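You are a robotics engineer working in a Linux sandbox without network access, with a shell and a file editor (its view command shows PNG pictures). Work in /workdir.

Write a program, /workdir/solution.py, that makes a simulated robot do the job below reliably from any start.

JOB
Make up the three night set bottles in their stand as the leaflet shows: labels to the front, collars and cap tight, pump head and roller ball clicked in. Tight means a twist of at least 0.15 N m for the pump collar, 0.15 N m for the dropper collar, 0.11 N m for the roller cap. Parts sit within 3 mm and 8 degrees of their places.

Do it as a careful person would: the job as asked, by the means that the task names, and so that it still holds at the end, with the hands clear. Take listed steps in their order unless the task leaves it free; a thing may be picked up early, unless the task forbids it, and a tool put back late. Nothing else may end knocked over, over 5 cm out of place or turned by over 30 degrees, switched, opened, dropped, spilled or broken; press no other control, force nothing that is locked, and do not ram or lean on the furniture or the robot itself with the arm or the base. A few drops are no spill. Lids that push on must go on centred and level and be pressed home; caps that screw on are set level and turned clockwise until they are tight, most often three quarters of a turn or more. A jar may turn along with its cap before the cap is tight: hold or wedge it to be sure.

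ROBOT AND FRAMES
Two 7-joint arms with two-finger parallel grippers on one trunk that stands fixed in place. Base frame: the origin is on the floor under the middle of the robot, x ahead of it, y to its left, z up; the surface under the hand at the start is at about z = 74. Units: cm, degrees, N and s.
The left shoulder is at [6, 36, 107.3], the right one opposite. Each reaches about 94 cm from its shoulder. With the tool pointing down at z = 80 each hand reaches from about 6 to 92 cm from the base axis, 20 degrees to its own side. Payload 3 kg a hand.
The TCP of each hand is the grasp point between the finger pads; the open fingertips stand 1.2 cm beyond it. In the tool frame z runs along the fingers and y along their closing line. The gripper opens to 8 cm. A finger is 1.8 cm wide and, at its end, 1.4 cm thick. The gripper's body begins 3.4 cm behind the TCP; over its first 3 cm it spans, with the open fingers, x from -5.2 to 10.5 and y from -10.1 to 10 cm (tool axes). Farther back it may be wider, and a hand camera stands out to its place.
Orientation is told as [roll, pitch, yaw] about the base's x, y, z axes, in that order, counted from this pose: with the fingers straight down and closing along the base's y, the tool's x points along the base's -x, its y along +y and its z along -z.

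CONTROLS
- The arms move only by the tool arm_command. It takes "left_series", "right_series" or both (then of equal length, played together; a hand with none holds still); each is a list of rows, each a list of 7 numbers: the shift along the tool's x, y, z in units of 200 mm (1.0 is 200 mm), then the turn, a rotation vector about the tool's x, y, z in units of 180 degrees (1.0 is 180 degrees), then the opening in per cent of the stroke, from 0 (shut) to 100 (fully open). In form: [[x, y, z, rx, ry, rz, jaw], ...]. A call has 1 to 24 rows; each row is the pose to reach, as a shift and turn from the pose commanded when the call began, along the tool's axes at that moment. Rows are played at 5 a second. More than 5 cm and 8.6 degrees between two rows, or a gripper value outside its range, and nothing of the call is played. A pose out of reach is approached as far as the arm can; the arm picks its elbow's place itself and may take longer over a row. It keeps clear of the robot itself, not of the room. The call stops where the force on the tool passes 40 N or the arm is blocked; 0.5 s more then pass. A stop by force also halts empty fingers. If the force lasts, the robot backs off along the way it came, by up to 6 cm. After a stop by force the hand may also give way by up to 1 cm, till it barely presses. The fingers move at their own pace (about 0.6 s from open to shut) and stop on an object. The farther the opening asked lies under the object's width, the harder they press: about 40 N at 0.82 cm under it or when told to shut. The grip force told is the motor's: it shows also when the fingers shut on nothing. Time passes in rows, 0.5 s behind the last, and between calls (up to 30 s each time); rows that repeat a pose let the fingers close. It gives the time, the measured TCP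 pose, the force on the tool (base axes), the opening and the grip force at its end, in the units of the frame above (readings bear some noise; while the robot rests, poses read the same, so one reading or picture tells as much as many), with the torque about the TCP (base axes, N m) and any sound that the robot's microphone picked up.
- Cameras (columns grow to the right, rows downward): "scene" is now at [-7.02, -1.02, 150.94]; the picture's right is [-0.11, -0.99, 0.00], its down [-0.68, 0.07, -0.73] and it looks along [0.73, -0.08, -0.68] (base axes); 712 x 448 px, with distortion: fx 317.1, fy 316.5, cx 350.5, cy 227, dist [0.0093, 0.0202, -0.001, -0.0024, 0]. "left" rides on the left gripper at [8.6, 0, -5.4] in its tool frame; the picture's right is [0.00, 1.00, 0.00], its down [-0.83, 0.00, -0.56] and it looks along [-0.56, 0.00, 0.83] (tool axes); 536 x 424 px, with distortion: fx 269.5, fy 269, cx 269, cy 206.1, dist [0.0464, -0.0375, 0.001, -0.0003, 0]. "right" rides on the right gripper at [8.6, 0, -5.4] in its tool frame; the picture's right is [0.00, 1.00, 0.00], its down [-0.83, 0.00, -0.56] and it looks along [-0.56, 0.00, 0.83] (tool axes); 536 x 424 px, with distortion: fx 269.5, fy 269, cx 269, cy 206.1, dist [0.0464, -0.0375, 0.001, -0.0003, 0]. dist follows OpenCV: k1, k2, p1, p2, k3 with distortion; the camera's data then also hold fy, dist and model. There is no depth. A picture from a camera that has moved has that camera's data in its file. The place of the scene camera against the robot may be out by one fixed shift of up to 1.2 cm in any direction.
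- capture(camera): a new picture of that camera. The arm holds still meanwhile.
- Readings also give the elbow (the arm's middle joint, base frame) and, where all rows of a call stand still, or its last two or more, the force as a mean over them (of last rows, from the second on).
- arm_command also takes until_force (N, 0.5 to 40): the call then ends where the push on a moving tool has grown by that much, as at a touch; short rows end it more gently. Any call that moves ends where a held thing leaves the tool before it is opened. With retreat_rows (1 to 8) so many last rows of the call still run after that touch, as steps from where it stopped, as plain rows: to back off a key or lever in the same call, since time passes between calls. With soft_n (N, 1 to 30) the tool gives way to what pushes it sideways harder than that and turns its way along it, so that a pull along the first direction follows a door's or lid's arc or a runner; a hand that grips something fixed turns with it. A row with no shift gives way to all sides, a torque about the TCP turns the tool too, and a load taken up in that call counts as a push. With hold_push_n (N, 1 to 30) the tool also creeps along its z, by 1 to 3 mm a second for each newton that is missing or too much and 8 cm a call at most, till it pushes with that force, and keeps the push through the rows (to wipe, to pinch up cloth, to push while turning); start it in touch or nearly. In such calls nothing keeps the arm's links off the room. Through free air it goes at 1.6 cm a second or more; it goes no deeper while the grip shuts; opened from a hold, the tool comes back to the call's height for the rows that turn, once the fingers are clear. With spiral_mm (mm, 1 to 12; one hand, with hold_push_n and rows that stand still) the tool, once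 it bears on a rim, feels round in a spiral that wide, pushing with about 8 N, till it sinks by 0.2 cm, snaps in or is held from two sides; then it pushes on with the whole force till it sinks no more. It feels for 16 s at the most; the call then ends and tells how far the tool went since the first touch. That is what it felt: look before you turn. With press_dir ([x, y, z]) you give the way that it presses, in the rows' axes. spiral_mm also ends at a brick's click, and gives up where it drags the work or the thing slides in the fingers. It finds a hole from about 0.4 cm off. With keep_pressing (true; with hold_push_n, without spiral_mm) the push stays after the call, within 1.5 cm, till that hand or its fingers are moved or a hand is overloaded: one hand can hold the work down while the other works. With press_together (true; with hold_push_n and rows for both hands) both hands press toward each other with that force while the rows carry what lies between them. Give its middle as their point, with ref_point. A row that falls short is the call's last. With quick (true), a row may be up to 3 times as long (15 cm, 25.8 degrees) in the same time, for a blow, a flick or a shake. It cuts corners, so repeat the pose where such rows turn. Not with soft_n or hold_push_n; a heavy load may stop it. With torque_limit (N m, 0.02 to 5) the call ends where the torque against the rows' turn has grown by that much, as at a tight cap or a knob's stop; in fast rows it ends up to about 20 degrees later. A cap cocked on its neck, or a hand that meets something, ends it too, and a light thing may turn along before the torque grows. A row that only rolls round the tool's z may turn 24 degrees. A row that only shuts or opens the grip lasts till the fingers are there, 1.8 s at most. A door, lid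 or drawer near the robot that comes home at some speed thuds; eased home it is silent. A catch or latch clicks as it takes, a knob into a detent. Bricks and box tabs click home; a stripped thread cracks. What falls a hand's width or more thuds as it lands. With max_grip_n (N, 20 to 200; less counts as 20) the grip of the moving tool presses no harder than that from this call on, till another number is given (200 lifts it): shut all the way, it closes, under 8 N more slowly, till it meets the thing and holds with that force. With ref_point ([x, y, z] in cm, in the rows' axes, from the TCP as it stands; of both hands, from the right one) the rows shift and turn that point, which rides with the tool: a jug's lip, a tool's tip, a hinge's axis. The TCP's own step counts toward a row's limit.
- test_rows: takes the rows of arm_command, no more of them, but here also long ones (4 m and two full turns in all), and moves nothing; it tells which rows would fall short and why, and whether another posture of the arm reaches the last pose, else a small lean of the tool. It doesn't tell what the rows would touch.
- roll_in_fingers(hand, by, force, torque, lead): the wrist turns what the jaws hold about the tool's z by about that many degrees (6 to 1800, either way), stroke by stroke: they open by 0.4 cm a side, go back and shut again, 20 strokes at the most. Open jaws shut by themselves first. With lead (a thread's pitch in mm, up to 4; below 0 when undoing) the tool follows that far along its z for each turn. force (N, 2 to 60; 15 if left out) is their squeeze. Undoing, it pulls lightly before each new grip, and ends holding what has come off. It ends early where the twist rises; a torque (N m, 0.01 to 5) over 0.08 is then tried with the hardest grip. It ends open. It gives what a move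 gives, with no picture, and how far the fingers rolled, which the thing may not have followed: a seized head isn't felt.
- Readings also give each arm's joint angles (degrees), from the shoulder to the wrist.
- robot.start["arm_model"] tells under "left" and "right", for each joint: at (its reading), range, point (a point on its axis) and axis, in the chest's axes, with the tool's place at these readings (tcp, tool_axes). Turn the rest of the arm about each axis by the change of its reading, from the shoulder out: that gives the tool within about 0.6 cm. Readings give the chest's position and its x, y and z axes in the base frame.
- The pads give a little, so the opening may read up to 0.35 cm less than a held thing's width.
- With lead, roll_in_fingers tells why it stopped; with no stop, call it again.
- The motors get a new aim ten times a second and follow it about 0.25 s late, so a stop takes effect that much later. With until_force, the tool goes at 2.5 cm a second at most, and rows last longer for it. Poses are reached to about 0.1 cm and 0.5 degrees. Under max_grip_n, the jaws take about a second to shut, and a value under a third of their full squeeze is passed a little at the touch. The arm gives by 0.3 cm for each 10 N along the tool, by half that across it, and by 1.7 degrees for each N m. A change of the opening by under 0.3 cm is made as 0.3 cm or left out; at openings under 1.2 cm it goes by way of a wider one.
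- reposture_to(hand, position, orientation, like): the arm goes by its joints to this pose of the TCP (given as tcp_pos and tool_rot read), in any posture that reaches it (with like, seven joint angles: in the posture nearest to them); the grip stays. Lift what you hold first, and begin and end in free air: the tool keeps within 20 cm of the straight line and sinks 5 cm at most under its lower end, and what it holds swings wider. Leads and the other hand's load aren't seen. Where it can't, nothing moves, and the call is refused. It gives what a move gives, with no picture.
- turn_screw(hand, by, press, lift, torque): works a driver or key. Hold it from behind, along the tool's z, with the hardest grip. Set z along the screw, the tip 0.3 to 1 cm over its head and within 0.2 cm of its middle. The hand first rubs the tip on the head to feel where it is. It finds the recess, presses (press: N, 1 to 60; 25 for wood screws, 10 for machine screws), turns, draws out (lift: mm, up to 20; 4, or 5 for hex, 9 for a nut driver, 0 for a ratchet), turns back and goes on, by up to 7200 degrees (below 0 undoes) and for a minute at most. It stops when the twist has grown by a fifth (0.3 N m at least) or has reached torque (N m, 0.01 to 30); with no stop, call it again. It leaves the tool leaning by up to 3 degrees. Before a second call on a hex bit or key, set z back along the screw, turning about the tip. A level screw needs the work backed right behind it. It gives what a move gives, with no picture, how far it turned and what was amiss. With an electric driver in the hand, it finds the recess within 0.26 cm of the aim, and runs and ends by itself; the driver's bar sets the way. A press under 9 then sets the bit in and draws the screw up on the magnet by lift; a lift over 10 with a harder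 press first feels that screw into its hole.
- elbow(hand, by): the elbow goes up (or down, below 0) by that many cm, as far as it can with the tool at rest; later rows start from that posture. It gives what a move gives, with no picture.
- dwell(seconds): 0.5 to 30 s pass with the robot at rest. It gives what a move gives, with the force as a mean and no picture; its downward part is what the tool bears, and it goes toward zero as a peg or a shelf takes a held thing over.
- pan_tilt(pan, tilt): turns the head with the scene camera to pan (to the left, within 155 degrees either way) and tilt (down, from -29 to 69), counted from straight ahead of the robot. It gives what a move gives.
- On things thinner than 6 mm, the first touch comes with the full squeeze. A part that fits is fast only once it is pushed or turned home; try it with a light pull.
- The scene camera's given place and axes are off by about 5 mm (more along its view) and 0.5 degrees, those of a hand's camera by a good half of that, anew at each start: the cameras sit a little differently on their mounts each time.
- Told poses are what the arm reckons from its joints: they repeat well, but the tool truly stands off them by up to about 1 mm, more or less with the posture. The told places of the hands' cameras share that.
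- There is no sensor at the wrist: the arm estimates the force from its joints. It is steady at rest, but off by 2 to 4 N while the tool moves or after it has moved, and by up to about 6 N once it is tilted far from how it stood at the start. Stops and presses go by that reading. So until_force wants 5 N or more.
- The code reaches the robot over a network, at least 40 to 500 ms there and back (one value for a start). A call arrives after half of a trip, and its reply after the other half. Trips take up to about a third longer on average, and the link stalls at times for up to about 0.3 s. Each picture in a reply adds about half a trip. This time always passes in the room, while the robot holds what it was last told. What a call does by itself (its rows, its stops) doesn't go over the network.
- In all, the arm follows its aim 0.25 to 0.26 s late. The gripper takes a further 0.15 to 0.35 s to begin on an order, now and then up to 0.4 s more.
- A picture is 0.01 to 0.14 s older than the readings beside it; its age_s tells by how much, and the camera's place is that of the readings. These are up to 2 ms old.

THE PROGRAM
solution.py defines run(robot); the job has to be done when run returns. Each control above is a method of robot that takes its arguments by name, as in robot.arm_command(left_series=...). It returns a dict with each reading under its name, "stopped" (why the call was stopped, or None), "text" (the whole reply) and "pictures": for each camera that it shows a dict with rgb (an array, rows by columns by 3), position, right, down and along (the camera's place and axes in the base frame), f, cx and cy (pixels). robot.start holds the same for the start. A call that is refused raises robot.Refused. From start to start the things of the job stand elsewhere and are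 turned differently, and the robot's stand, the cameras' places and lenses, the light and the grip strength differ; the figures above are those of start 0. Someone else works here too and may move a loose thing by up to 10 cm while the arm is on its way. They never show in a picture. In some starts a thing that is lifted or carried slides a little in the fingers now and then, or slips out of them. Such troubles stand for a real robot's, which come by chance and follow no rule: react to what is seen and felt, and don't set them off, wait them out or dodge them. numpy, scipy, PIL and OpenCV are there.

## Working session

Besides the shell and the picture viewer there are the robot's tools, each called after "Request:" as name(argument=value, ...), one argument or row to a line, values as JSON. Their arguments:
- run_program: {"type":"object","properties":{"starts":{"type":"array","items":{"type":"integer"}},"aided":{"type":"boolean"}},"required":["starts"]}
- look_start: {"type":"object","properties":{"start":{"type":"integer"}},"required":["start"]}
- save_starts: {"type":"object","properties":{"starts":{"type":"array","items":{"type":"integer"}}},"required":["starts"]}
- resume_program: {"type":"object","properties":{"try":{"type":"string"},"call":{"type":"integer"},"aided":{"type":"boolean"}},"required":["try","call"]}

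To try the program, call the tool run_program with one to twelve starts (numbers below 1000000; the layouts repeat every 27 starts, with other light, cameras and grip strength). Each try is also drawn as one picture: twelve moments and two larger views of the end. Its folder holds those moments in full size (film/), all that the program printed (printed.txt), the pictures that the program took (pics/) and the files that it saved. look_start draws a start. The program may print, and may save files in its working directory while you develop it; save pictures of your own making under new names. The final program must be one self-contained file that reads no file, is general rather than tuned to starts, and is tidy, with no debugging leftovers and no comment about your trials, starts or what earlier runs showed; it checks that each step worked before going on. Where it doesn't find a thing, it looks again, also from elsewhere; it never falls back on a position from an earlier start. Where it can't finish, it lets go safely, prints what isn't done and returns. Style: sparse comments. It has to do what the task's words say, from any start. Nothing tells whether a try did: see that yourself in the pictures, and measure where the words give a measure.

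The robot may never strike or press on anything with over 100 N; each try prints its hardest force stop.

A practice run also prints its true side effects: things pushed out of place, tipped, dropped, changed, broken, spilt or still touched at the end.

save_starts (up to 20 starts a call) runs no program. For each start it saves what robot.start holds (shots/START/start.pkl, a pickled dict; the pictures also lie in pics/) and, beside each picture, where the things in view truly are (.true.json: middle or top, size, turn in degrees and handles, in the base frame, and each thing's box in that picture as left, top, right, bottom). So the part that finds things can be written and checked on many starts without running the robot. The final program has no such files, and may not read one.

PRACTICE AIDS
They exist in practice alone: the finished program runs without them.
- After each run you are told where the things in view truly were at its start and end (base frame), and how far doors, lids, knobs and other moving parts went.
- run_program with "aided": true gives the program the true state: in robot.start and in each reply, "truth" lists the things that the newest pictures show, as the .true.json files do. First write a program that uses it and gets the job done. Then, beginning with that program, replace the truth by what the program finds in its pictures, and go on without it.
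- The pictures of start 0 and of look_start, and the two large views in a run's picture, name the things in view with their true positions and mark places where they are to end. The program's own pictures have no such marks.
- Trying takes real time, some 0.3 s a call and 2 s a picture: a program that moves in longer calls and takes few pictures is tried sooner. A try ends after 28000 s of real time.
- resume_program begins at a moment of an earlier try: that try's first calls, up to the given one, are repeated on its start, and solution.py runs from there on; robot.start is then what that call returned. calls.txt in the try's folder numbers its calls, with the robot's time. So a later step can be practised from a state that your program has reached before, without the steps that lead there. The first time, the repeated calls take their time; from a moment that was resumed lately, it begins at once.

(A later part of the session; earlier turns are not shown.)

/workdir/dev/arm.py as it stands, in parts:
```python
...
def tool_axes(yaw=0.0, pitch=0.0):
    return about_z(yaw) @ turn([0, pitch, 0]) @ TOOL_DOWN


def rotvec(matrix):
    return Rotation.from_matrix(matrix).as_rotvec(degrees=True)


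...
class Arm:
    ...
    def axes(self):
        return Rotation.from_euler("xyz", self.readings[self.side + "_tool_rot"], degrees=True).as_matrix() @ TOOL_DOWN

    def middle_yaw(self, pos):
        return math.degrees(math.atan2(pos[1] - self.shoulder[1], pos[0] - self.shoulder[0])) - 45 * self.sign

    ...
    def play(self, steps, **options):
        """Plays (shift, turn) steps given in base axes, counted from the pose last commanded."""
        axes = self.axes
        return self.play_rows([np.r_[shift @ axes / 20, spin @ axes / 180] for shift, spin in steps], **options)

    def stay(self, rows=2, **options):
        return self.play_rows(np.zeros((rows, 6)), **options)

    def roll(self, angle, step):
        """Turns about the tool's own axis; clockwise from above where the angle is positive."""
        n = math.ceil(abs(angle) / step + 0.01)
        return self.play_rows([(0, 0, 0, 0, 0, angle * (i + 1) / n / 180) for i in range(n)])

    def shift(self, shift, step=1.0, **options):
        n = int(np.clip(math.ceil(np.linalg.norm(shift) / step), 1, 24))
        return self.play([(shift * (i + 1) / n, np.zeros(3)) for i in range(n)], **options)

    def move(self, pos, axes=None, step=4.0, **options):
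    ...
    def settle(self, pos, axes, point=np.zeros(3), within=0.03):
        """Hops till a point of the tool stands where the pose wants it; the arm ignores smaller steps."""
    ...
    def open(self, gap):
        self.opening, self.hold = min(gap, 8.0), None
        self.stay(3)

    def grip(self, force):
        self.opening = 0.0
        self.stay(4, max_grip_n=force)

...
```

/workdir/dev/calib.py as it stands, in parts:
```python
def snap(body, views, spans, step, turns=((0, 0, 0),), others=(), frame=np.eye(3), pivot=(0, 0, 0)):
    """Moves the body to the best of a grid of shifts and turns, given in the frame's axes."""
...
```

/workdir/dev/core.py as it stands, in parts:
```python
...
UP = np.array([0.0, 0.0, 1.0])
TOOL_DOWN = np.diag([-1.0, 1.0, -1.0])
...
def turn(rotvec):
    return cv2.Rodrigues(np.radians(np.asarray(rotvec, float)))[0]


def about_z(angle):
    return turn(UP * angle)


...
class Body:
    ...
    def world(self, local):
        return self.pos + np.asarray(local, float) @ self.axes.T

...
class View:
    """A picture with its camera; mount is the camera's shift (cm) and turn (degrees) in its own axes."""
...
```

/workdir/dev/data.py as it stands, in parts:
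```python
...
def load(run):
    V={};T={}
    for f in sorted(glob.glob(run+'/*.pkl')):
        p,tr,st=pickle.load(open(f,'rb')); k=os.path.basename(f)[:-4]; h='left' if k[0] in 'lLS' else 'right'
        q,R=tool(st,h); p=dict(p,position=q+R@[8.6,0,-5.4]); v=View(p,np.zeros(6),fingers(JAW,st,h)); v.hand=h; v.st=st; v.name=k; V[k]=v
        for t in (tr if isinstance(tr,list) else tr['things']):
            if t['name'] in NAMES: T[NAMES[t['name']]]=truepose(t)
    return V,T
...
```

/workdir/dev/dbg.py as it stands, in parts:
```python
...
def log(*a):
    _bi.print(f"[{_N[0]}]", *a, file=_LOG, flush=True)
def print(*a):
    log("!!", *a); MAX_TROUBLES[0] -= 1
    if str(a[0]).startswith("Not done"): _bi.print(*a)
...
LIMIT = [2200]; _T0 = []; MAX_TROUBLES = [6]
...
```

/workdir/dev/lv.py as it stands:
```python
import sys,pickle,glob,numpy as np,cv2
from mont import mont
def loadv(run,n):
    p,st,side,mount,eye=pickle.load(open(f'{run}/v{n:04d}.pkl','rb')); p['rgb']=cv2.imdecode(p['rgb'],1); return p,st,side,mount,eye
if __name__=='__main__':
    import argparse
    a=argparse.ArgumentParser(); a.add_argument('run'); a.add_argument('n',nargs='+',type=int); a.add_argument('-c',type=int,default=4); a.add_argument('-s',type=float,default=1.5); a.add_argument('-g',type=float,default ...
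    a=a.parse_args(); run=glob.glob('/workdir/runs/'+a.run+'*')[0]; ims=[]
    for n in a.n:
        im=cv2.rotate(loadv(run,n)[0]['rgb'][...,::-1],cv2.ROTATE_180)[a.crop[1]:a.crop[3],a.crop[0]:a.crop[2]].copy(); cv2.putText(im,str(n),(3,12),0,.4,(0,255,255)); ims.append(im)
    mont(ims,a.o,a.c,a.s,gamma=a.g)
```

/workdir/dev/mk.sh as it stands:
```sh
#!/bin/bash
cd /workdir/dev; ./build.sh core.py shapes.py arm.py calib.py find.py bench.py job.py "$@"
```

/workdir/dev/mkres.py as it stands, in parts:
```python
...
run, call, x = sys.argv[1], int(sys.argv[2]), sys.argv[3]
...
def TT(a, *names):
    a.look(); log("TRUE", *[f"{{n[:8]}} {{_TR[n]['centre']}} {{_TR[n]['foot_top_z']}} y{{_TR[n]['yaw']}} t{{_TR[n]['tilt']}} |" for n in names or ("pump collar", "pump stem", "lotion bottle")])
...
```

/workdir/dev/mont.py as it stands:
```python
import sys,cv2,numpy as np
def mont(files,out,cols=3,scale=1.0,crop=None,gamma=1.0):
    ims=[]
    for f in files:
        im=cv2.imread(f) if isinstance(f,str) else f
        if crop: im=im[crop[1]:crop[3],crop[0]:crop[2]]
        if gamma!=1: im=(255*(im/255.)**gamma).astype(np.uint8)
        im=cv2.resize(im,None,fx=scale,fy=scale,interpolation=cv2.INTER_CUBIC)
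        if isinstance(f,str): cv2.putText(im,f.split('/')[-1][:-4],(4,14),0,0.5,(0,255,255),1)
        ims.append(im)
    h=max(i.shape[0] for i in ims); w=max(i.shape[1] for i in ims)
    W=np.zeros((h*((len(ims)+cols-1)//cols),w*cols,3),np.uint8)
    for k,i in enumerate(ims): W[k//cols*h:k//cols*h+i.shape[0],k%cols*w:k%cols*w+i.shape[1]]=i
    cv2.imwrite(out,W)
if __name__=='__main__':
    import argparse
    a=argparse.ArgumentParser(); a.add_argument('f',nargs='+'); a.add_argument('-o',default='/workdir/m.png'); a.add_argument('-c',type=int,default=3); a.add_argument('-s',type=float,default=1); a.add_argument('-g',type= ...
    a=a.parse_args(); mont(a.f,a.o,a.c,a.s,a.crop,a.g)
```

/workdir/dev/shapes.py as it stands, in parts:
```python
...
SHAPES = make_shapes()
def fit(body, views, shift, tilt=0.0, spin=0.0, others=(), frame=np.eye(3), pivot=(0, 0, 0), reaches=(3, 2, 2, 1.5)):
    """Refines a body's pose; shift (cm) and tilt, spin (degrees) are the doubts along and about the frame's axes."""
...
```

```bash
cd /workdir/dev; cat > x2.py <<'EOF'
def hold_at(a, pos, axes, force, base):
    for _ in range(6):
        miss = np.r_[(pos - a.pos)[:2], (a.force[2] - base - force) / 18]
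        spin = rotvec(axes @ a.axes.T)
        if np.linalg.norm(miss[:2]) < .08 and abs(miss[2]) < .15 and np.linalg.norm(spin) < .7: break
        miss[2] = np.clip(miss[2], -.8, .8)
        if a.play([(miss * k / 3, spin * k / 3) for k in (1, 2, 3)])["stopped"]: break

def experiment(job):
    LIMIT[0] = 900
    a, b = job.arms
    C = np.array([73.40, 10.75, 85.4]); W = np.array([73.40, 10.86, 83.0])
    a.opening = 1.8; a.move(C + UP * 12, tool_axes(0))
    H = tool_axes(0, -90)
    b.opening = 8
    b.call("reposture_to", hand="right", position=list(C + (-16, -3, 3)), orientation=[0, -85, 0])
    b.move(C + (-9.5, 0, -2.2), H)
    TT(b)
    hi = a.middle_yaw(C) + 135
    A = tool_axes(hi)
    P = np.r_[C[:2], 87.62]
    a.move(C + UP * 6, A, 2); a.move(P + UP * .5, A, 1); a.settle(P + UP * .4, A, within=.05)
    a.opening = 1.4; a.stay(3); fa = a.force[2]
    a.shift(-UP * .9, .1, until_force=6); a.grip(200); TT(b)
    sgn = 1
    for tilt in ((0, 0), (3, 0), (-3, 0), (0, 3), (0, -3)):
        T = turn([*tilt, 0])
        for k in range(13):
            yaw = hi - 22.5 * (k if sgn > 0 else 12 - k)
            if k: a.roll(22.5 * sgn, 8)
            hold_at(a, W + T @ (4.5 * UP), T @ tool_axes(yaw), 30, fa)
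            log("SCAN", tilt, round(yaw), a.force); TT(b)
        sgn = -sgn
    hold_at(a, W + 4.5 * UP, tool_axes(a.yaw), 2, fa); a.open(2); a.shift(UP * 3); TT(b); a.call("dwell", seconds=3); TT(b)
EOF
python3 mkres.py 052_start3 213 x2.py
```

```text
['lotion bottle', 'serum bottle', 'eye gel bottle', 'pump stem'] pump collar
```

Request:
resume_program(
  try="052_start3",
  call=213,
  aided=true,
)

```text
start 3: the program ran to its end; ended at 355 s after 4 calls; force stops 1, the hardest at 135 N; side effects: none; picture: runs/058_start3/film.png
truly, at the start (base frame, cm): bottle stand middle [72.9, 4.2, 75.4], turned -94.0 degrees; lotion bottle middle [76.0, 34.5, 79.4], turned -76.0 degrees; serum bottle middle [77.2, -14.7, 78.4], turned -104.0 degrees; eye gel bottle middle [76.0, 24.0, 78.0], turned -102.0 degrees; pump stem middle [76.5, 41.0, 79.8], turned -90.0 degrees; dropper pipette middle [79.5, -31.5, 79.2], turned -84.0 degrees; pump collar middle [69.0, 37.0, 75.3], turned -90.0 degrees; pump head middle [69.2, 27.8, 75.3], turned -20.0 degrees; dropper collar middle [70.6, -18.9, 75.3], turned -84.0 degrees; roller ball middle [72.6, -32.3, 75.7], turned -84.0 degrees; roller cap middle [75.2, -24.5, 76.0], turned -84.0 degrees; left serum tray middle [73.0, 31.5, 78.2], turned -90.0 degrees; right serum tray middle [75.0, -22.5, 77.3], turned -84.0 degrees
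truly, at the end (base frame, cm): bottle stand middle [72.7, 4.3, 75.4], turned -95.0 degrees; lotion bottle middle [73.3, 10.7, 79.8], turned -5.0 degrees; serum bottle middle [72.7, 4.3, 78.8], turned -96.0 degrees; eye gel bottle middle [72.2, -1.6, 78.4], turned -94.0 degrees; pump stem middle [73.3, 10.8, 83.1], turned -74.0 degrees; pump collar middle [73.5, 10.8, 85.4], turned -100.0 degrees; pump head middle [69.2, 27.8, 75.3], turned -20.0 degrees; left serum tray middle [73.0, 31.5, 78.2], turned -90.0 degrees; night set leaflet middle [105.0, 15.0, 87.3], turned -88.0 degrees; right serum tray middle [75.0, -22.5, 77.3], turned -84.0 degrees
CRASH Trouble('the right arm was stopped: stopped in row 3 (right hand): the force on the tool passed its limit at 135 N (the readings are from after the stop); the commanded pose is now the measured one')
```

```bash
cd /workdir/runs/058_start3; cut -c1-260 log.txt | head; grep -n "right\| r " ../057_start3/log.txt | cut -c1-200 | head -8
```

```text
[1]   347s l arm_3  p[73.43 10.74 97.41] r[-0.1, 0.2, -0.3] F[-1.5, 0.7, -1.7] Tz-0.18 g1.84/0.0
[2]   353s r repo0 {'hand': 'right', 'position': [np.float64(57.400000000000006), np.float64(7.75), np.float64(88.4)], 'orientation': [0, -85, 0]} p[57.34  7.76 88.44] r[-0.8, -85.0, 0.8] F[0.6, -2.9, -0.9] Tz0.54 g4.21/0.0
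[3]   354s r arm_3  p[62.51  9.94 84.58] r[1.0, -87.0, -1.2] F[-0.6, -2.5, -2.6] Tz0.51 g7.99/0.0 stops so far: 1, the hardest at 135 N stopped in row 3 (right hand): the force on the tool passed its limit at 135 N (the readings are from after the stop); the c
[4]   355s r arm_3  p[62.04  9.84 84.74] r[4.8, -88.3, -5.2] F[0.0, 0.1, -2.1] Tz0.19 g7.99/0.1 stops so far: 1, the hardest at 135 N
[4] Traceback (most recent call last):
  File "solution.py", line 1490, in run
    try: _run(robot)
         ~~~~^^^^^^^
  File "solution.py", line 1511, in _run
    experiment(job)
2:[2]   353s r repo0 {'hand': 'right', 'position': [np.float64(59.400000000000006), np.float64(7.75), np.float64(90.4)], 'orientation': [0, -85, 0]} p[59.4   7.71 90.42] r[-1.2, -85.2, 1.1] F[0.0, -2.
3:[3]   355s r arm_3  p[65.37 10.85 86.32] r[46.9, -90.0, -46.6] F[0.7, -2.6, -2.8] Tz0.53 g5.51/0.0
4:[4]   356s r arm_4  p[70.37 10.7  85.42] r[46.9, -90.0, -47.1] F[-1.3, 0.4, -2.8] Tz0.35 g5.51/0.1
5:[5]   358s r arm_4 {'until_force': 10} p[73.23 10.71 85.13] r[51.3, -89.9, -51.5] F[0.5, -0.1, -2.7] Tz0.45 g5.51/0.1
14:[13]   368s r arm_4 {'max_grip_n': 200} p[73.15 10.76 85.21] r[129.5, -90.0, -129.5] F[-1.3, 2.9, -0.1] Tz0.35 g3.05/32.4
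17:[15]   370s r arm_3  p[73.19 10.83 85.2 ] r[-178.3, -89.6, 178.1] F[-5.4, -1.7, 14.1] Tz0.33 g3.05/32.0
18:[16]   371s r arm_3  p[73.15 10.82 85.07] r[151.2, -88.9, -151.3] F[-5.4, -0.7, 22.2] Tz0.35 g3.08/32.3
19:[17]   372s r arm_3  p[73.1  10.82 85.02] r[146.3, -89.6, -146.5] F[-1.2, -0.4, 27.9] Tz0.4 g3.08/32.3
```

View /workdir/runs/058_start3/film.png

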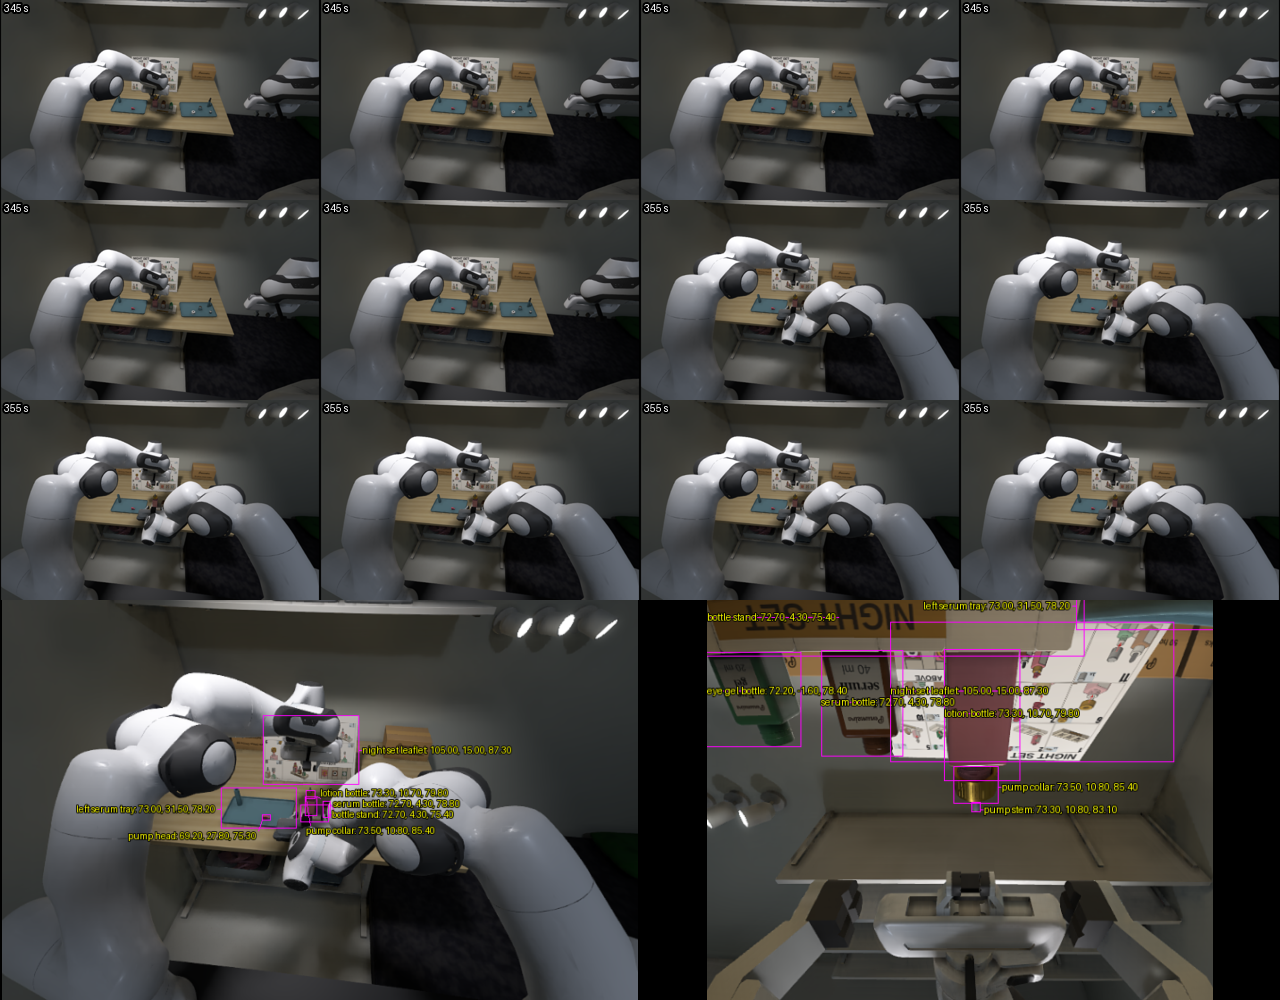

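```bash
cd /workdir/dev
python3 - <<'EOF'
s=open('x2.py').read()
s=s.replace("H = tool_axes(0, -90)","H = tool_axes(180, 88)").replace("C + (-16, -3, 3)), orientation=[0, -85, 0]","C + (-20, -3, 8)), orientation=[0, 85, 180]")
s=s.replace("b.move(C + (-9.5, 0, -2.2), H)","b.play([((C + (-10.5, 0, -.9) - b.pos) * k / 12, rotvec(H @ b.axes.T) * k / 12) for k in range(1, 13)], until_force=10)")
open('x2.py','w').write(s)
EOF
python3 mkres.py 052_start3 213 x2.py
```

```text
['lotion bottle', 'serum bottle', 'eye gel bottle', 'pump stem'] pump collar
```

Request:
resume_program(
  try="052_start3",
  call=213,
  aided=true,
)

```text
start 3: the program ran to its end; ended at 492 s after 176 calls; force stops 2, the hardest at 49 N; side effects: none; picture: runs/059_start3/film.png
truly, at the start (base frame, cm): bottle stand middle [72.9, 4.2, 75.4], turned -94.0 degrees; lotion bottle middle [76.0, 34.5, 79.4], turned -76.0 degrees; serum bottle middle [77.2, -14.7, 78.4], turned -104.0 degrees; eye gel bottle middle [76.0, 24.0, 78.0], turned -102.0 degrees; pump stem middle [76.5, 41.0, 79.8], turned -90.0 degrees; dropper pipette middle [79.5, -31.5, 79.2], turned -84.0 degrees; pump collar middle [69.0, 37.0, 75.3], turned -90.0 degrees; pump head middle [69.2, 27.8, 75.3], turned -20.0 degrees; dropper collar middle [70.6, -18.9, 75.3], turned -84.0 degrees; roller ball middle [72.6, -32.3, 75.7], turned -84.0 degrees; roller cap middle [75.2, -24.5, 76.0], turned -84.0 degrees; left serum tray middle [73.0, 31.5, 78.2], turned -90.0 degrees; right serum tray middle [75.0, -22.5, 77.3], turned -84.0 degrees
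truly, at the end (base frame, cm): bottle stand middle [72.7, 4.3, 75.4], turned -95.0 degrees; lotion bottle middle [73.4, 10.8, 79.8], turned -5.0 degrees; serum bottle middle [72.8, 4.3, 78.8], turned -96.0 degrees; eye gel bottle middle [72.2, -1.6, 78.4], turned -94.0 degrees; pump stem middle [73.4, 10.8, 83.1], turned 18.0 degrees; dropper pipette middle [79.5, -31.5, 79.2], turned -84.0 degrees; pump collar middle [73.3, 10.8, 85.4], turned -28.0 degrees; pump head middle [69.2, 27.8, 75.3], turned -20.0 degrees; roller cap middle [75.2, -24.5, 76.0], turned -84.0 degrees; left serum tray middle [73.0, 31.5, 78.2], turned -90.0 degrees; night set leaflet middle [105.0, 15.0, 87.3], turned -88.0 degrees; right serum tray middle [75.0, -22.5, 77.3], turned -84.0 degrees
```

```bash
cd /workdir/dev; cat > obs.py <<'EOF'
"""obs.py RUN [lo hi]: collar/stem height over the bottle from the right camera's captures"""
import sys, glob, pickle, re
src = "".join(open(f"/workdir/dev/{f}.py").read() for f in ("core", "shapes", "arm", "calib", "find"))
exec(src)
run = sys.argv[1]; lo, hi = (int(sys.argv[2]), int(sys.argv[3])) if len(sys.argv) > 3 else (0, 9999)
logl = open(f"/workdir/runs/{run}/log.txt").read().split("\n")
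for f in sorted(glob.glob(f"/workdir/runs/{run}/v*.pkl")):
    n = int(f[-8:-4])
    if not lo <= n <= hi: continue
    p, r, side, mount, eye = pickle.load(open(f, "rb"))
    if side != "right": continue
    p["rgb"] = cv2.imdecode(p["rgb"], -1)
    axes = Rotation.from_euler("xyz", r["right_tool_rot"], degrees=True).as_matrix() @ TOOL_DOWN
    v = View(dict(p, position=np.array(r["right_tcp_pos"]) + axes @ eye), mount)
    T = {x["name"]: x for x in (r["truth"] if isinstance(r["truth"], list) else r["truth"]["things"])}
    bt = T["lotion bottle"]
    b = Body(SHAPES["lotion bottle"], np.r_[bt["centre"][:2], 74.8], about_z(bt["yaw"]))
    name = "pump collar" if "pump collar" in T and T["pump collar"]["centre"][2] > 82 else "pump stem"
    ct = T[name]
    c = Body(SHAPES[name], np.array(ct["centre"]) - UP * (.9 if name == "pump collar" else -2.6), np.eye(3))
    snap(b, [v], (.3, .3, .3), .06, others=[c]); s1 = fit(b, [v], .2, 3, 2, [c], pivot=(0, 0, 8))
    top = b.world((0, 0, 10)); c.pos[:2] = top[:2]
    snap(c, [v], (0, .2, .3), .04); s2 = fit(c, [v], (.05, .2, .2), 3, 0, [b], pivot=(0, 0, .9))
    rel = (c.world((0, 0, .9 * (name == "pump collar"))) - top) @ b.axes
    note = [l for l in logl if l.startswith(f"[{n-1}] ") and not l.startswith(f"[{n-1}]   ") and "TRUE" not in l]
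    st = T.get("pump stem", {})
    print(n, f"h {rel[2]:.3f} xy {rel[:2].round(2)} cz {c.world((0,0,.9))[2]:.3f} bt {(b.axes[:2,2]*57.3).round(1)} ct {(c.axes[:2,2]*57.3).round(1)} sh {s1:.2f} {s2:.2f} | true {ct['centre'][2]} {ct['foot_top_z']} stem {st.get('centre',[0,0,0])[2]} y{st.get('yaw')} t{st.get('tilt')} b t{bt['tilt']}", *[x.split("] ",1)[1][:60] for x in note])
EOF
python3 obs.py 059_start3; python3 lv.py 059_start3 $(ls ../runs/059_start3/v*.pkl | sed -n '1p;2p;5p;30p' | sed 's/.*v0*\([0-9]*\).pkl/\1/')
```

```text
4 h 0.867 xy [-0.04  0.07] cz 85.491 bt [1.6 0.6] ct [1.2 2.2] sh 0.73 0.71 | true 85.4 [84.3, 86.6] stem 83.1 y-74.0 t4 b t0
11 h 0.856 xy [-0.02  0.13] cz 85.455 bt [ 0.8 -0. ] ct [1.7 2.7] sh 0.73 0.58 | true 85.4 [84.4, 86.5] stem 83.1 y-73.0 t3 b t0
14 h 0.905 xy [-0.02  0.09] cz 85.564 bt [ 0.6 -0. ] ct [0.4 3.4] sh 0.69 0.52 | true 85.4 [84.3, 86.6] stem 83.1 y-74.0 t3 b t0 SCAN (0, 0) 69 [-1.9 -1.5  5.8]
17 h 1.024 xy [-0.04  0.06] cz 85.634 bt [ 1.7 -1. ] ct [1.4 1.1] sh 0.78 0.57 | true 85.5 [84.3, 86.6] stem 83.2 y-99.0 t3 b t1 SCAN (0, 0) 47 [-0.8  1.   4.8]
24 h 0.731 xy [-0.01  0.02] cz 85.324 bt [ 0.8 -0.1] ct [-0.2  0.5] sh 0.79 0.62 | true 85.3 [84.4, 86.2] stem 83.1 y-122.0 t0 b t0 SCAN (0, 0) 24 [-2.1 -0.5 29.7]
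26 h 0.773 xy [-0.01  0.01] cz 85.349 bt [0.4 0. ] ct [ 0.4 -0.1] sh 0.81 0.62 | true 85.3 [84.4, 86.2] stem 83.1 y-144.0 t0 b t0 SCAN (0, 0) 2 [-2.  -0.1 29. ]
29 h 0.851 xy [-0.02 -0.02] cz 85.307 bt [1.  0.1] ct [ 0.2 -0.7] sh 0.77 0.62 | true 85.3 [84.4, 86.3] stem 83.1 y-166.0 t1 b t0 SCAN (0, 0) -21 [-3.9 -2.8 28.8]
32 h 0.820 xy [-0.04 -0.06] cz 85.211 bt [2.4 0.5] ct [-0.3 -0.2] sh 0.73 0.43 | true 85.3 [84.4, 86.3] stem 83.1 y171.0 t1 b t0 SCAN (0, 0) -43 [-3.7 -1.7 29.9]
34 h 0.736 xy [-0.03 -0.04] cz 85.222 bt [1.7 0.6] ct [ 0.6 -0.5] sh 0.72 0.52 | true 85.3 [84.4, 86.3] stem 83.1 y149.0 t1 b t0 SCAN (0, 0) -66 [-1.4 -3.  28.4]
37 h 0.879 xy [-0.01 -0.07] cz 85.400 bt [2.  0.8] ct [0.4 0.1] sh 0.64 0.52 | true 85.3 [84.4, 86.2] stem 83.1 y126.0 t1 b t0 SCAN (0, 0) -88 [-2.8 -6.8 29.1]
40 h 0.737 xy [-0.01  0.01] cz 85.338 bt [0.5 0.5] ct [-0.1 -0.2] sh 0.73 0.49 | true 85.3 [84.4, 86.2] stem 83.1 y104.0 t1 b t1 SCAN (0, 0) -111 [-4.3 -5.1 32.3]
42 h 0.875 xy [-0.01  0.  ] cz 85.378 bt [0.5 0.5] ct [-1.3  0.1] sh 0.72 0.52 | true 85.3 [84.4, 86.2] stem 83.1 y82.0 t1 b t1 SCAN (0, 0) -133 [-3.1 -4.9 32.5]
45 h 0.751 xy [-0.02 -0.02] cz 85.346 bt [0.9 1. ] ct [ 0.1 -0.1] sh 0.75 0.60 | true 85.4 [84.5, 86.3] stem 83.1 y60.0 t1 b t1 SCAN (0, 0) -156 [-1.9 -4.5 30.6]
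47 h 0.784 xy [-0.03 -0.01] cz 85.335 bt [1.1 0.7] ct [-0.5  0.1] sh 0.69 0.66 | true 85.3 [84.4, 86.2] stem 83.0 y38.0 t1 b t1 SCAN (0, 0) -178 [-2.2 -4.7 29.9]
49 h 0.801 xy [-0.02 -0.02] cz 85.322 bt [1.1 0.9] ct [-0.2 -0.3] sh 0.72 0.59 | true 85.3 [84.4, 86.3] stem 83.1 y15.0 t1 b t1 SCAN (0, 0) -201 [-4.7 -4.8 30.9]
51 h 0.872 xy [-0.01 -0.02] cz 85.421 bt [0.2 0. ] ct [-0.9 -1.9] sh 0.75 0.58 | true 85.3 [84.4, 86.3] stem 83.1 y15.0 t2 b t0 SCAN (3, 0) -201 [-7.5 -3.2 30. ]
53 h 0.734 xy [-0.01  0.03] cz 85.448 bt [0.2 0.1] ct [-0.4 -2. ] sh 0.67 0.65 | true 85.3 [84.4, 86.3] stem 83.1 y37.0 t2 b t0 SCAN (3, 0) -178 [-4.1 -4.5 31.9]
55 h 0.800 xy [-0.01 -0.03] cz 85.404 bt [0.5 0.2] ct [-0.3 -1.6] sh 0.69 0.55 | true 85.3 [84.4, 86.3] stem 83.1 y60.0 t2 b t0 SCAN (3, 0) -156 [-5.3 -4.  32.6]
57 h 0.821 xy [-0.01 -0.02] cz 85.328 bt [0.5 0.2] ct [-0.8 -1. ] sh 0.71 0.53 | true 85.3 [84.4, 86.3] stem 83.1 y82.0 t2 b t0 SCAN (3, 0) -133 [-5.4 -5.4 29. ]
59 h 0.682 xy [-0.01 -0.02] cz 85.254 bt [0.9 0.5] ct [-0.8 -0.3] sh 0.72 0.49 | true 85.3 [84.4, 86.3] stem 83.1 y104.0 t2 b t0 SCAN (3, 0) -111 [-4.2 -3.  29. ]
61 h 0.755 xy [-0.02 -0.04] cz 85.284 bt [1.3 0.2] ct [-0.2 -1.5] sh 0.75 0.52 | true 85.3 [84.4, 86.3] stem 83.1 y127.0 t2 b t0 SCAN (3, 0) -88 [-4.7 -4.2 31.1]
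63 h 0.767 xy [-0.01 -0.07] cz 85.274 bt [1.  0.4] ct [ 0.7 -1.8] sh 0.74 0.53 | true 85.3 [84.4, 86.3] stem 83.1 y149.0 t2 b t0 SCAN (3, 0) -66 [-5.2 -2.8 29.4]
66 h 0.856 xy [-0.03 -0.05] cz 85.291 bt [ 1.3 -0. ] ct [ 0.2 -1.6] sh 0.76 0.56 | true 85.3 [84.3, 86.3] stem 83.1 y172.0 t2 b t0 SCAN (3, 0) -43 [-4.  -3.7 31.9]
68 h 0.786 xy [-0.01 -0.06] cz 85.265 bt [0.2 0.2] ct [ 0.2 -2.3] sh 0.65 0.64 | true 85.3 [84.3, 86.3] stem 83.1 y-165.0 t2 b t0 SCAN (3, 0) -21 [-3.4 -2.5 32.6]
70 h 0.854 xy [ 0.01 -0.03] cz 85.481 bt [-0.2 -0.1] ct [-1.4 -2.2] sh 0.70 0.66 | true 85.3 [84.3, 86.3] stem 83.1 y-143.0 t2 b t0 SCAN (3, 0) 2 [-5.2 -2.3 32.5]
74 h 0.735 xy [-0.02 -0.01] cz 85.319 bt [ 1.  -0.3] ct [ 0.1 -1.6] sh 0.78 0.63 | true 85.3 [84.3, 86.3] stem 83.1 y-121.0 t2 b t0 SCAN (3, 0) 24 [-2.2 -1.5 28.5]
76 h 0.684 xy [-0.01 -0.03] cz 85.243 bt [ 0.8 -0.2] ct [ 0.1 -1.1] sh 0.81 0.54 | true 85.3 [84.3, 86.3] stem 83.1 y-98.0 t3 b t0 SCAN (3, 0) 47 [-1.9 -1.3 31.7]
78 h 0.671 xy [ 0.   -0.02] cz 85.234 bt [0.2 0.2] ct [-0.3 -1.7] sh 0.77 0.48 | true 85.3 [84.3, 86.3] stem 83.1 y-76.0 t2 b t0 SCAN (3, 0) 69 [-1.8 -0.2 32. ]
81 h 0.682 xy [-0.02  0.03] cz 85.311 bt [1.1 0.9] ct [0.2 1.5] sh 0.72 0.47 | true 85.3 [84.4, 86.3] stem 83.1 y-76.0 t1 b t1 SCAN (-3, 0) 69 [-5.6 -3.5 29.2]
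83 h 0.805 xy [-0.01 -0.  ] cz 85.395 bt [0.4 1. ] ct [-1.   2.2] sh 0.70 0.59 | true 85.3 [84.4, 86.3] stem 83.1 y-98.0 t1 b t1 SCAN (-3, 0) 47 [-3.3 -2.3 31.5]
85 h 0.758 xy [-0.02  0.02] cz 85.371 bt [0.8 0.7] ct [-0.4  2.4] sh 0.69 0.61 | true 85.3 [84.3, 86.4] stem 83.1 y-121.0 t1 b t1 SCAN (-3, 0) 24 [-3.5 -2.5 31.7]
87 h 0.796 xy [-0.02  0.01] cz 85.383 bt [0.6 0.9] ct [-0.6  2.3] sh 0.74 0.65 | true 85.3 [84.4, 86.3] stem 83.1 y-143.0 t1 b t1 SCAN (-3, 0) 2 [-2.8 -2.9 32.2]
89 h 0.896 xy [-0.    0.01] cz 85.418 bt [-0.1  0.9] ct [-1.   1.7] sh 0.70 0.65 | true 85.3 [84.4, 86.3] stem 83.1 y-166.0 t2 b t1 SCAN (-3, 0) -21 [-4.7 -3.  31.4]
91 h 0.901 xy [-0.01  0.02] cz 85.387 bt [0.1 0.8] ct [-0.4  0.9] sh 0.65 0.47 | true 85.3 [84.3, 86.3] stem 83.1 y172.0 t2 b t1 SCAN (-3, 0) -43 [-4.5 -5.6 32.6]
94 h 0.669 xy [-0.03  0.03] cz 85.203 bt [1.9 1. ] ct [0.4 1. ] sh 0.69 0.48 | true 85.4 [84.4, 86.3] stem 83.1 y150.0 t1 b t1 SCAN (-3, 0) -66 [ 0.5 -2.7 30.7]
96 h 0.585 xy [-0.01  0.12] cz 85.379 bt [0.3 0.7] ct [-0.3  1.8] sh 0.66 0.54 | true 85.4 [84.4, 86.3] stem 83.1 y127.0 t2 b t2 SCAN (-3, 0) -88 [-1.8 -5.6 32.4]
98 h 0.609 xy [-0.01  0.11] cz 85.446 bt [0.2 1. ] ct [-0.4  1.6] sh 0.74 0.42 | true 85.4 [84.4, 86.3] stem 83.1 y106.0 t1 b t2 SCAN (-3, 0) -111 [-1.2 -3.3 33. ]
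102 h 0.667 xy [0.   0.12] cz 85.482 bt [-0.5  0.8] ct [-0.3  2. ] sh 0.64 0.52 | true 85.4 [84.4, 86.4] stem 83.1 y84.0 t2 b t2 SCAN (-3, 0) -133 [-1.6 -1.5 29.6]
104 h 0.724 xy [-0.01  0.03] cz 85.398 bt [0.3 1.1] ct [-0.5  2.5] sh 0.71 0.61 | true 85.4 [84.4, 86.4] stem 83.1 y62.0 t1 b t1 SCAN (-3, 0) -156 [-3.1 -3.7 30.7]
107 h 0.643 xy [-0.02  0.1 ] cz 85.434 bt [0.4 0.7] ct [-2.1  1.9] sh 0.63 0.69 | true 85.4 [84.4, 86.3] stem 83.1 y39.0 t1 b t1 SCAN (-3, 0) -178 [-1.7 -3.4 31.7]
109 h 0.771 xy [0.01 0.07] cz 85.499 bt [-0.7  1. ] ct [-1.4  1.9] sh 0.62 0.63 | true 85.4 [84.4, 86.4] stem 83.1 y16.0 t1 b t1 SCAN (-3, 0) -201 [-4.1 -2.4 32.6]
111 h 0.829 xy [-0.01 -0.02] cz 85.397 bt [0.6 0.4] ct [ 1.5 -0.2] sh 0.68 0.67 | true 85.3 [84.3, 86.3] stem 83.0 y17.0 t2 b t1 SCAN (0, 3) -201 [-3.3 -2.5 29.6]
113 h 0.800 xy [-0.01  0.03] cz 85.504 bt [0.3 0.4] ct [0.8 0.5] sh 0.74 0.59 | true 85.3 [84.3, 86.3] stem 83.1 y39.0 t3 b t1 SCAN (0, 3) -178 [-4.9 -2.6 29.9]
115 h 0.758 xy [-0.02  0.03] cz 85.448 bt [1.  0.4] ct [0.6 0.3] sh 0.72 0.60 | true 85.3 [84.3, 86.4] stem 83.1 y61.0 t3 b t1 SCAN (0, 3) -156 [-5.4 -1.6 28.7]
117 h 0.918 xy [-0.03 -0.02] cz 85.349 bt [1.3 0.4] ct [1.7 0.8] sh 0.77 0.52 | true 85.3 [84.3, 86.4] stem 83.1 y84.0 t3 b t1 SCAN (0, 3) -133 [-4.7 -2.4 30.8]
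120 h 0.808 xy [-0.02 -0.02] cz 85.339 bt [1.8 0.6] ct [0.3 0.2] sh 0.73 0.53 | true 85.3 [84.3, 86.3] stem 83.1 y106.0 t3 b t1 SCAN (0, 3) -111 [-4.3 -3.4 31. ]
122 h 0.764 xy [-0.02 -0.02] cz 85.355 bt [1.8 0.3] ct [ 1.4 -0.5] sh 0.75 0.54 | true 85.3 [84.4, 86.3] stem 83.1 y128.0 t3 b t1 SCAN (0, 3) -88 [-4.8 -2.9 29.4]
125 h 0.775 xy [-0.03 -0.05] cz 85.299 bt [2.2 0.4] ct [2.4 0. ] sh 0.74 0.49 | true 85.3 [84.3, 86.3] stem 83.1 y151.0 t2 b t1 SCAN (0, 3) -66 [-5.1 -1.8 30.9]
128 h 0.549 xy [-0.02 -0.03] cz 85.313 bt [1.2 0.6] ct [ 1.  -0.7] sh 0.69 0.51 | true 85.3 [84.3, 86.3] stem 83.1 y173.0 t2 b t1 SCAN (0, 3) -43 [-1.5 -3.6 29.2]
130 h 0.623 xy [-0.02 -0.08] cz 85.378 bt [1.6 0.8] ct [ 1.1 -0.5] sh 0.71 0.64 | true 85.3 [84.4, 86.3] stem 83.1 y-164.0 t2 b t1 SCAN (0, 3) -21 [-1.9 -2.6 30.7]
132 h 0.833 xy [ 0. -0.] cz 85.541 bt [0.4 0.5] ct [-0.3 -0.6] sh 0.70 0.63 | true 85.3 [84.4, 86.3] stem 83.1 y-142.0 t2 b t1 SCAN (0, 3) 2 [-4.6 -2.7 29.1]
134 h 0.735 xy [-0.02  0.  ] cz 85.412 bt [1.6 0.4] ct [ 0.6 -0.3] sh 0.72 0.61 | true 85.3 [84.4, 86.3] stem 83.1 y-119.0 t2 b t1 SCAN (0, 3) 24 [-6.5 -1.8 31. ]
136 h 0.783 xy [-0.02 -0.03] cz 85.395 bt [1.8 0.7] ct [ 1.  -0.1] sh 0.78 0.58 | true 85.4 [84.4, 86.4] stem 83.1 y-97.0 t2 b t1 SCAN (0, 3) 47 [-5.  -3.5 30.6]
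138 h 0.686 xy [-0.03  0.01] cz 85.342 bt [2.  0.3] ct [ 1.6 -0.1] sh 0.66 0.47 | true 85.4 [84.4, 86.3] stem 83.1 y-74.0 t2 b t1 SCAN (0, 3) 69 [-2.5 -2.7 31.9]
141 h 0.633 xy [-0.01  0.01] cz 85.252 bt [0.3 0.3] ct [-0.8 -0.8] sh 0.74 0.50 | true 85.3 [84.3, 86.3] stem 83.1 y-75.0 t3 b t0 SCAN (0, -3) 69 [ 0.1 -3.  29.5]
143 h 0.523 xy [-0.02  0.04] cz 85.182 bt [0.7 0.3] ct [0.3 0.4] sh 0.71 0.55 | true 85.3 [84.3, 86.3] stem 83.1 y-97.0 t3 b t0 SCAN (0, -3) 47 [-0.7 -2.  29.3]
145 h 0.695 xy [-0.   -0.01] cz 85.283 bt [0.  0.6] ct [-1.8 -0. ] sh 0.68 0.61 | true 85.3 [84.3, 86.3] stem 83.1 y-119.0 t2 b t0 SCAN (0, -3) 24 [-3.6 -2.9 28.9]
147 h 0.725 xy [-0.   -0.03] cz 85.313 bt [0.  0.8] ct [-1.5 -0.4] sh 0.76 0.66 | true 85.3 [84.3, 86.3] stem 83.1 y-142.0 t2 b t1 SCAN (0, -3) 2 [ 0.4 -3.6 29.1]
149 h 0.662 xy [-0.01 -0.07] cz 85.180 bt [0.9 0.9] ct [-0.9 -0.4] sh 0.74 0.51 | true 85.3 [84.3, 86.3] stem 83.1 y-164.0 t2 b t1 SCAN (0, -3) -21 [-0.6 -4.2 28.4]
151 h 0.716 xy [ 0.   -0.02] cz 85.249 bt [-0.1  0.6] ct [-0.2  0.4] sh 0.68 0.53 | true 85.3 [84.3, 86.3] stem 83.1 y173.0 t2 b t1 SCAN (0, -3) -43 [-0.9 -3.6 28.7]
154 h 0.623 xy [-0.03 -0.05] cz 85.131 bt [2.1 0.6] ct [-1.  -0.1] sh 0.75 0.40 | true 85.3 [84.3, 86.3] stem 83.1 y151.0 t2 b t1 SCAN (0, -3) -66 [-0.7 -4.6 31.7]
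156 h 0.570 xy [ 0.   -0.04] cz 85.146 bt [-0.1  0.8] ct [0.1 0.3] sh 0.72 0.24 | true 85.3 [84.3, 86.3] stem 83.0 y130.0 t2 b t1 SCAN (0, -3) -88 [-0.9 -5.4 31.4]
158 h 0.626 xy [-0.01  0.  ] cz 85.244 bt [0.5 0.6] ct [-0.3  1. ] sh 0.72 0.46 | true 85.3 [84.3, 86.3] stem 83.0 y108.0 t1 b t1 SCAN (0, -3) -111 [-4.3 -5.5 31.4]
161 h 0.717 xy [-0.   -0.01] cz 85.281 bt [-0.   0.7] ct [0.7 0. ] sh 0.65 0.53 | true 85.3 [84.3, 86.3] stem 83.0 y86.0 t1 b t1 SCAN (0, -3) -133 [-0.8 -4.  32.6]
163 h 0.681 xy [-0.01 -0.01] cz 85.324 bt [0.3 0.5] ct [-1.9  0.1] sh 0.73 0.60 | true 85.3 [84.3, 86.3] stem 83.0 y64.0 t1 b t1 SCAN (0, -3) -156 [-3.7 -4.6 30.8]
165 h 0.618 xy [-0.02 -0.05] cz 85.150 bt [1.7 0.7] ct [-0.4  0. ] sh 0.69 0.56 | true 85.3 [84.4, 86.3] stem 83.0 y42.0 t1 b t1 SCAN (0, -3) -178 [-3.4 -5.2 31. ]
167 h 0.682 xy [-0.01 -0.01] cz 85.330 bt [0.3 0.6] ct [-2.  -1.3] sh 0.74 0.60 | true 85.3 [84.3, 86.3] stem 83.0 y20.0 t1 b t1 SCAN (0, -3) -201 [-0.2 -5.  32.6]
174 h 0.815 xy [ 0. -0.] cz 85.426 bt [-0.1 -0. ] ct [ 0.7 -0.3] sh 0.72 0.73 | true 85.4 [84.5, 86.3] stem 83.1 y18.0 t0 b t0
176 h 0.823 xy [ 0.01 -0.01] cz 85.389 bt [ 0.1 -0. ] ct [-0.1 -0.6] sh 0.70 0.74 | true 85.4 [84.5, 86.3] stem 83.1 y18.0 t0 b t0
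```

View /workdir/m.png

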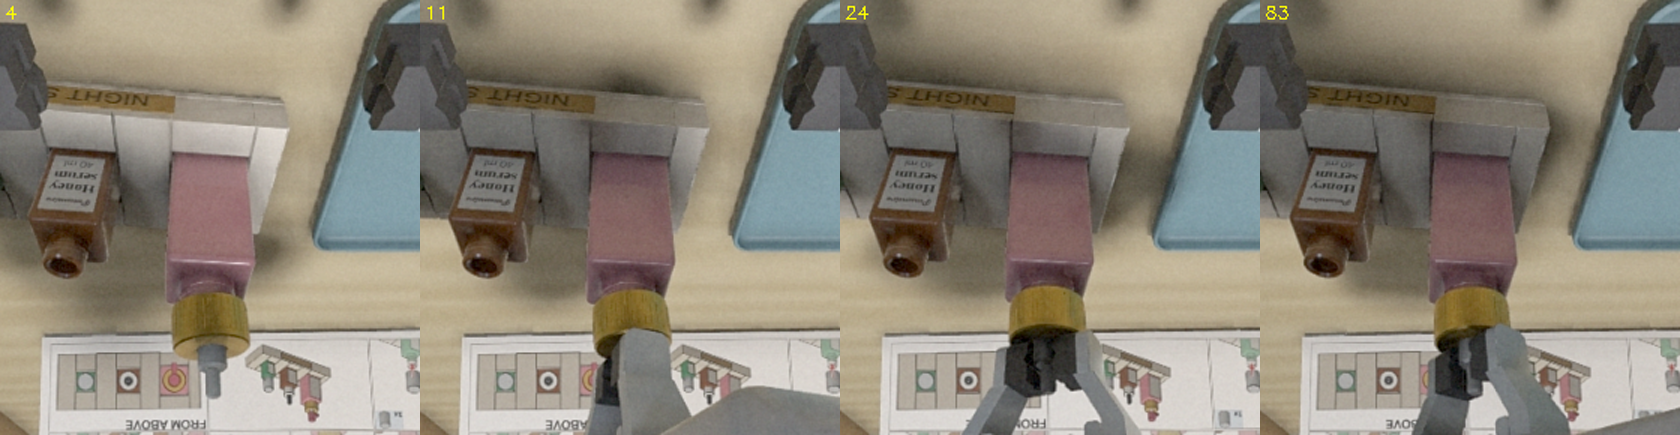

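```bash
cd /workdir/dev; cat > x2.py <<'EOF'
def hold_at(a, pos, axes, force, base):
    for _ in range(6):
        miss = np.r_[(pos - a.pos)[:2], (a.force[2] - base - force) / 18]
        spin = rotvec(axes @ a.axes.T)
        if np.linalg.norm(miss[:2]) < .08 and abs(miss[2]) < .13 and np.linalg.norm(spin) < .7: break
        miss[2] = np.clip(miss[2], -.8, .8)
        if a.play([(miss * k / 3, spin * k / 3) for k in (1, 2, 3)])["stopped"]: break

def experiment(job):
    LIMIT[0] = 900
    a, b = job.arms
    C = np.array([73.40, 10.75, 85.4]); W = np.array([73.40, 10.86, 83.0])
    a.opening = 1.8; a.move(C + UP * 12, tool_axes(0))
    H = tool_axes(0, -70)
    b.opening = 8
    cam = C + (-20.5, 0, -.6); tcp = cam - H @ b.eye_in_tool
    log("tcp", tcp)
    b.call("reposture_to", hand="right", position=list(tcp + (-6, -3, 6)), orientation=[0, -70, 0])
    b.play([((tcp - b.pos) * k / 12, rotvec(H @ b.axes.T) * k / 12) for k in range(1, 13)], until_force=10)
    TT(b)
    hi = a.middle_yaw(C) + 135
    A = tool_axes(hi)
    P = np.r_[C[:2], 87.62]
    a.move(C + UP * 6, A, 2); a.move(P + UP * .5, A, 1); a.settle(P + UP * .4, A, within=.05)
    a.opening = 1.4; a.stay(3); fa = a.force[2]
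    a.shift(-UP * .9, .1, until_force=6); a.grip(200); TT(b)
    for f in (8, 16, 24, 33, 8, 33):
        hold_at(a, W + 4.5 * UP, A, f, fa); log("FORCE", f, a.force); TT(b)
    for k in range(10):
        yaw = hi - 30 * k
        if k: a.roll(30, 8)
        for d in (None, 0, 45, 90, 135, 180, 225, 270, 315, None):
            T = np.eye(3) if d is None else turn(4.5 * np.cross(UP, about_z(d)[:, 0]))
            if d in (45, 135): continue
            hold_at(a, W + T @ (4.5 * UP), T @ tool_axes(yaw), 32, fa)
            log("SCAN", d, round(yaw), a.force); TT(b)
    hold_at(a, W + 4.5 * UP, tool_axes(a.yaw), 2, fa); a.open(2); a.shift(UP * 3); TT(b); a.call("dwell", seconds=3); TT(b)
EOF
python3 mkres.py 052_start3 213 x2.py
```

```text
['lotion bottle', 'serum bottle', 'eye gel bottle', 'pump stem'] pump collar
```

Request:
resume_program(
  try="052_start3",
  call=213,
  aided=true,
)

```text
start 3: the program ran to its end; ended at 552 s after 247 calls; force stops 1, the hardest at 40 N; side effects: none; picture: runs/060_start3/film.png
truly, at the start (base frame, cm): bottle stand middle [72.9, 4.2, 75.4], turned -94.0 degrees; lotion bottle middle [76.0, 34.5, 79.4], turned -76.0 degrees; serum bottle middle [77.2, -14.7, 78.4], turned -104.0 degrees; eye gel bottle middle [76.0, 24.0, 78.0], turned -102.0 degrees; pump stem middle [76.5, 41.0, 79.8], turned -90.0 degrees; dropper pipette middle [79.5, -31.5, 79.2], turned -84.0 degrees; pump collar middle [69.0, 37.0, 75.3], turned -90.0 degrees; pump head middle [69.2, 27.8, 75.3], turned -20.0 degrees; dropper collar middle [70.6, -18.9, 75.3], turned -84.0 degrees; roller ball middle [72.6, -32.3, 75.7], turned -84.0 degrees; roller cap middle [75.2, -24.5, 76.0], turned -84.0 degrees; left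 serum tray middle [73.0, 31.5, 78.2], turned -90.0 degrees; right serum tray middle [75.0, -22.5, 77.3], turned -84.0 degrees
truly, at the end (base frame, cm): bottle stand middle [72.7, 4.3, 75.4], turned -95.0 degrees; lotion bottle middle [73.3, 10.7, 79.8], turned -5.0 degrees; serum bottle middle [72.8, 4.3, 78.8], turned -96.0 degrees; eye gel bottle middle [72.2, -1.6, 78.4], turned -94.0 degrees; pump stem middle [73.3, 10.8, 83.1], turned 12.0 degrees; dropper pipette middle [79.5, -31.5, 79.2], turned -84.0 degrees; pump collar middle [73.3, 10.7, 85.4], turned 29.0 degrees; pump head middle [69.2, 27.8, 75.3], turned -20.0 degrees; dropper collar middle [70.6, -18.9, 75.3], turned -84.0 degrees; roller cap middle [75.2, -24.5, 76.0], turned -84.0 degrees; left serum tray middle [73.0, 31.5, 78.2], turned -90.0 degrees; night set leaflet middle [105.0, 15.0, 87.3], turned -88.0 degrees; right serum tray middle [75.0, -22.5, 77.3], turned -84.0 degrees
```

```bash
cd /workdir/dev; python3 - <<'EOF'
import pickle, glob, cv2, numpy as np
fs=sorted(glob.glob('/workdir/runs/060_start3/v*.pkl'))
ims=[]
for f in [fs[i] for i in (0,2,5,9,10,12,13,14)]:
    p,r,side,m,e=pickle.load(open(f,'rb')); im=cv2.imdecode(p['rgb'],-1)[...,::-1]
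    T={x['name']:x for x in (r['truth'] if isinstance(r['truth'],list) else r['truth']['things'])}
    if f==fs[0]: print(T['pump collar']); b=T['pump collar']['box'] if 'box' in T['pump collar'] else None; print(b)
    bx=[v for k,v in T['pump collar'].items() if 'box' in k][0]
    if isinstance(bx,dict): bx=bx['right']
    if f==fs[0]: cx,cy=(bx[0]+bx[2])//2,(bx[1]+bx[3])//2
    ims.append(cv2.resize(im[cy-50:cy+50,cx-40:cx+40],None,fx=4,fy=4,interpolation=cv2.INTER_CUBIC))
cv2.imwrite('/workdir/m.png',np.vstack([np.hstack(ims[:4]),np.hstack(ims[4:])]))
EOF
```

```text
{'name': 'pump collar', 'centre': [73.5, 10.8, 85.4], 'size': [3.2, 3.2, 1.8], 'yaw': -100.0, 'tilt': 7, 'foot_top_z': [84.3, 86.6]}
NoneTraceback (most recent call last):
  File "<stdin>", line 8, in <module>
IndexError: list index out of range
```

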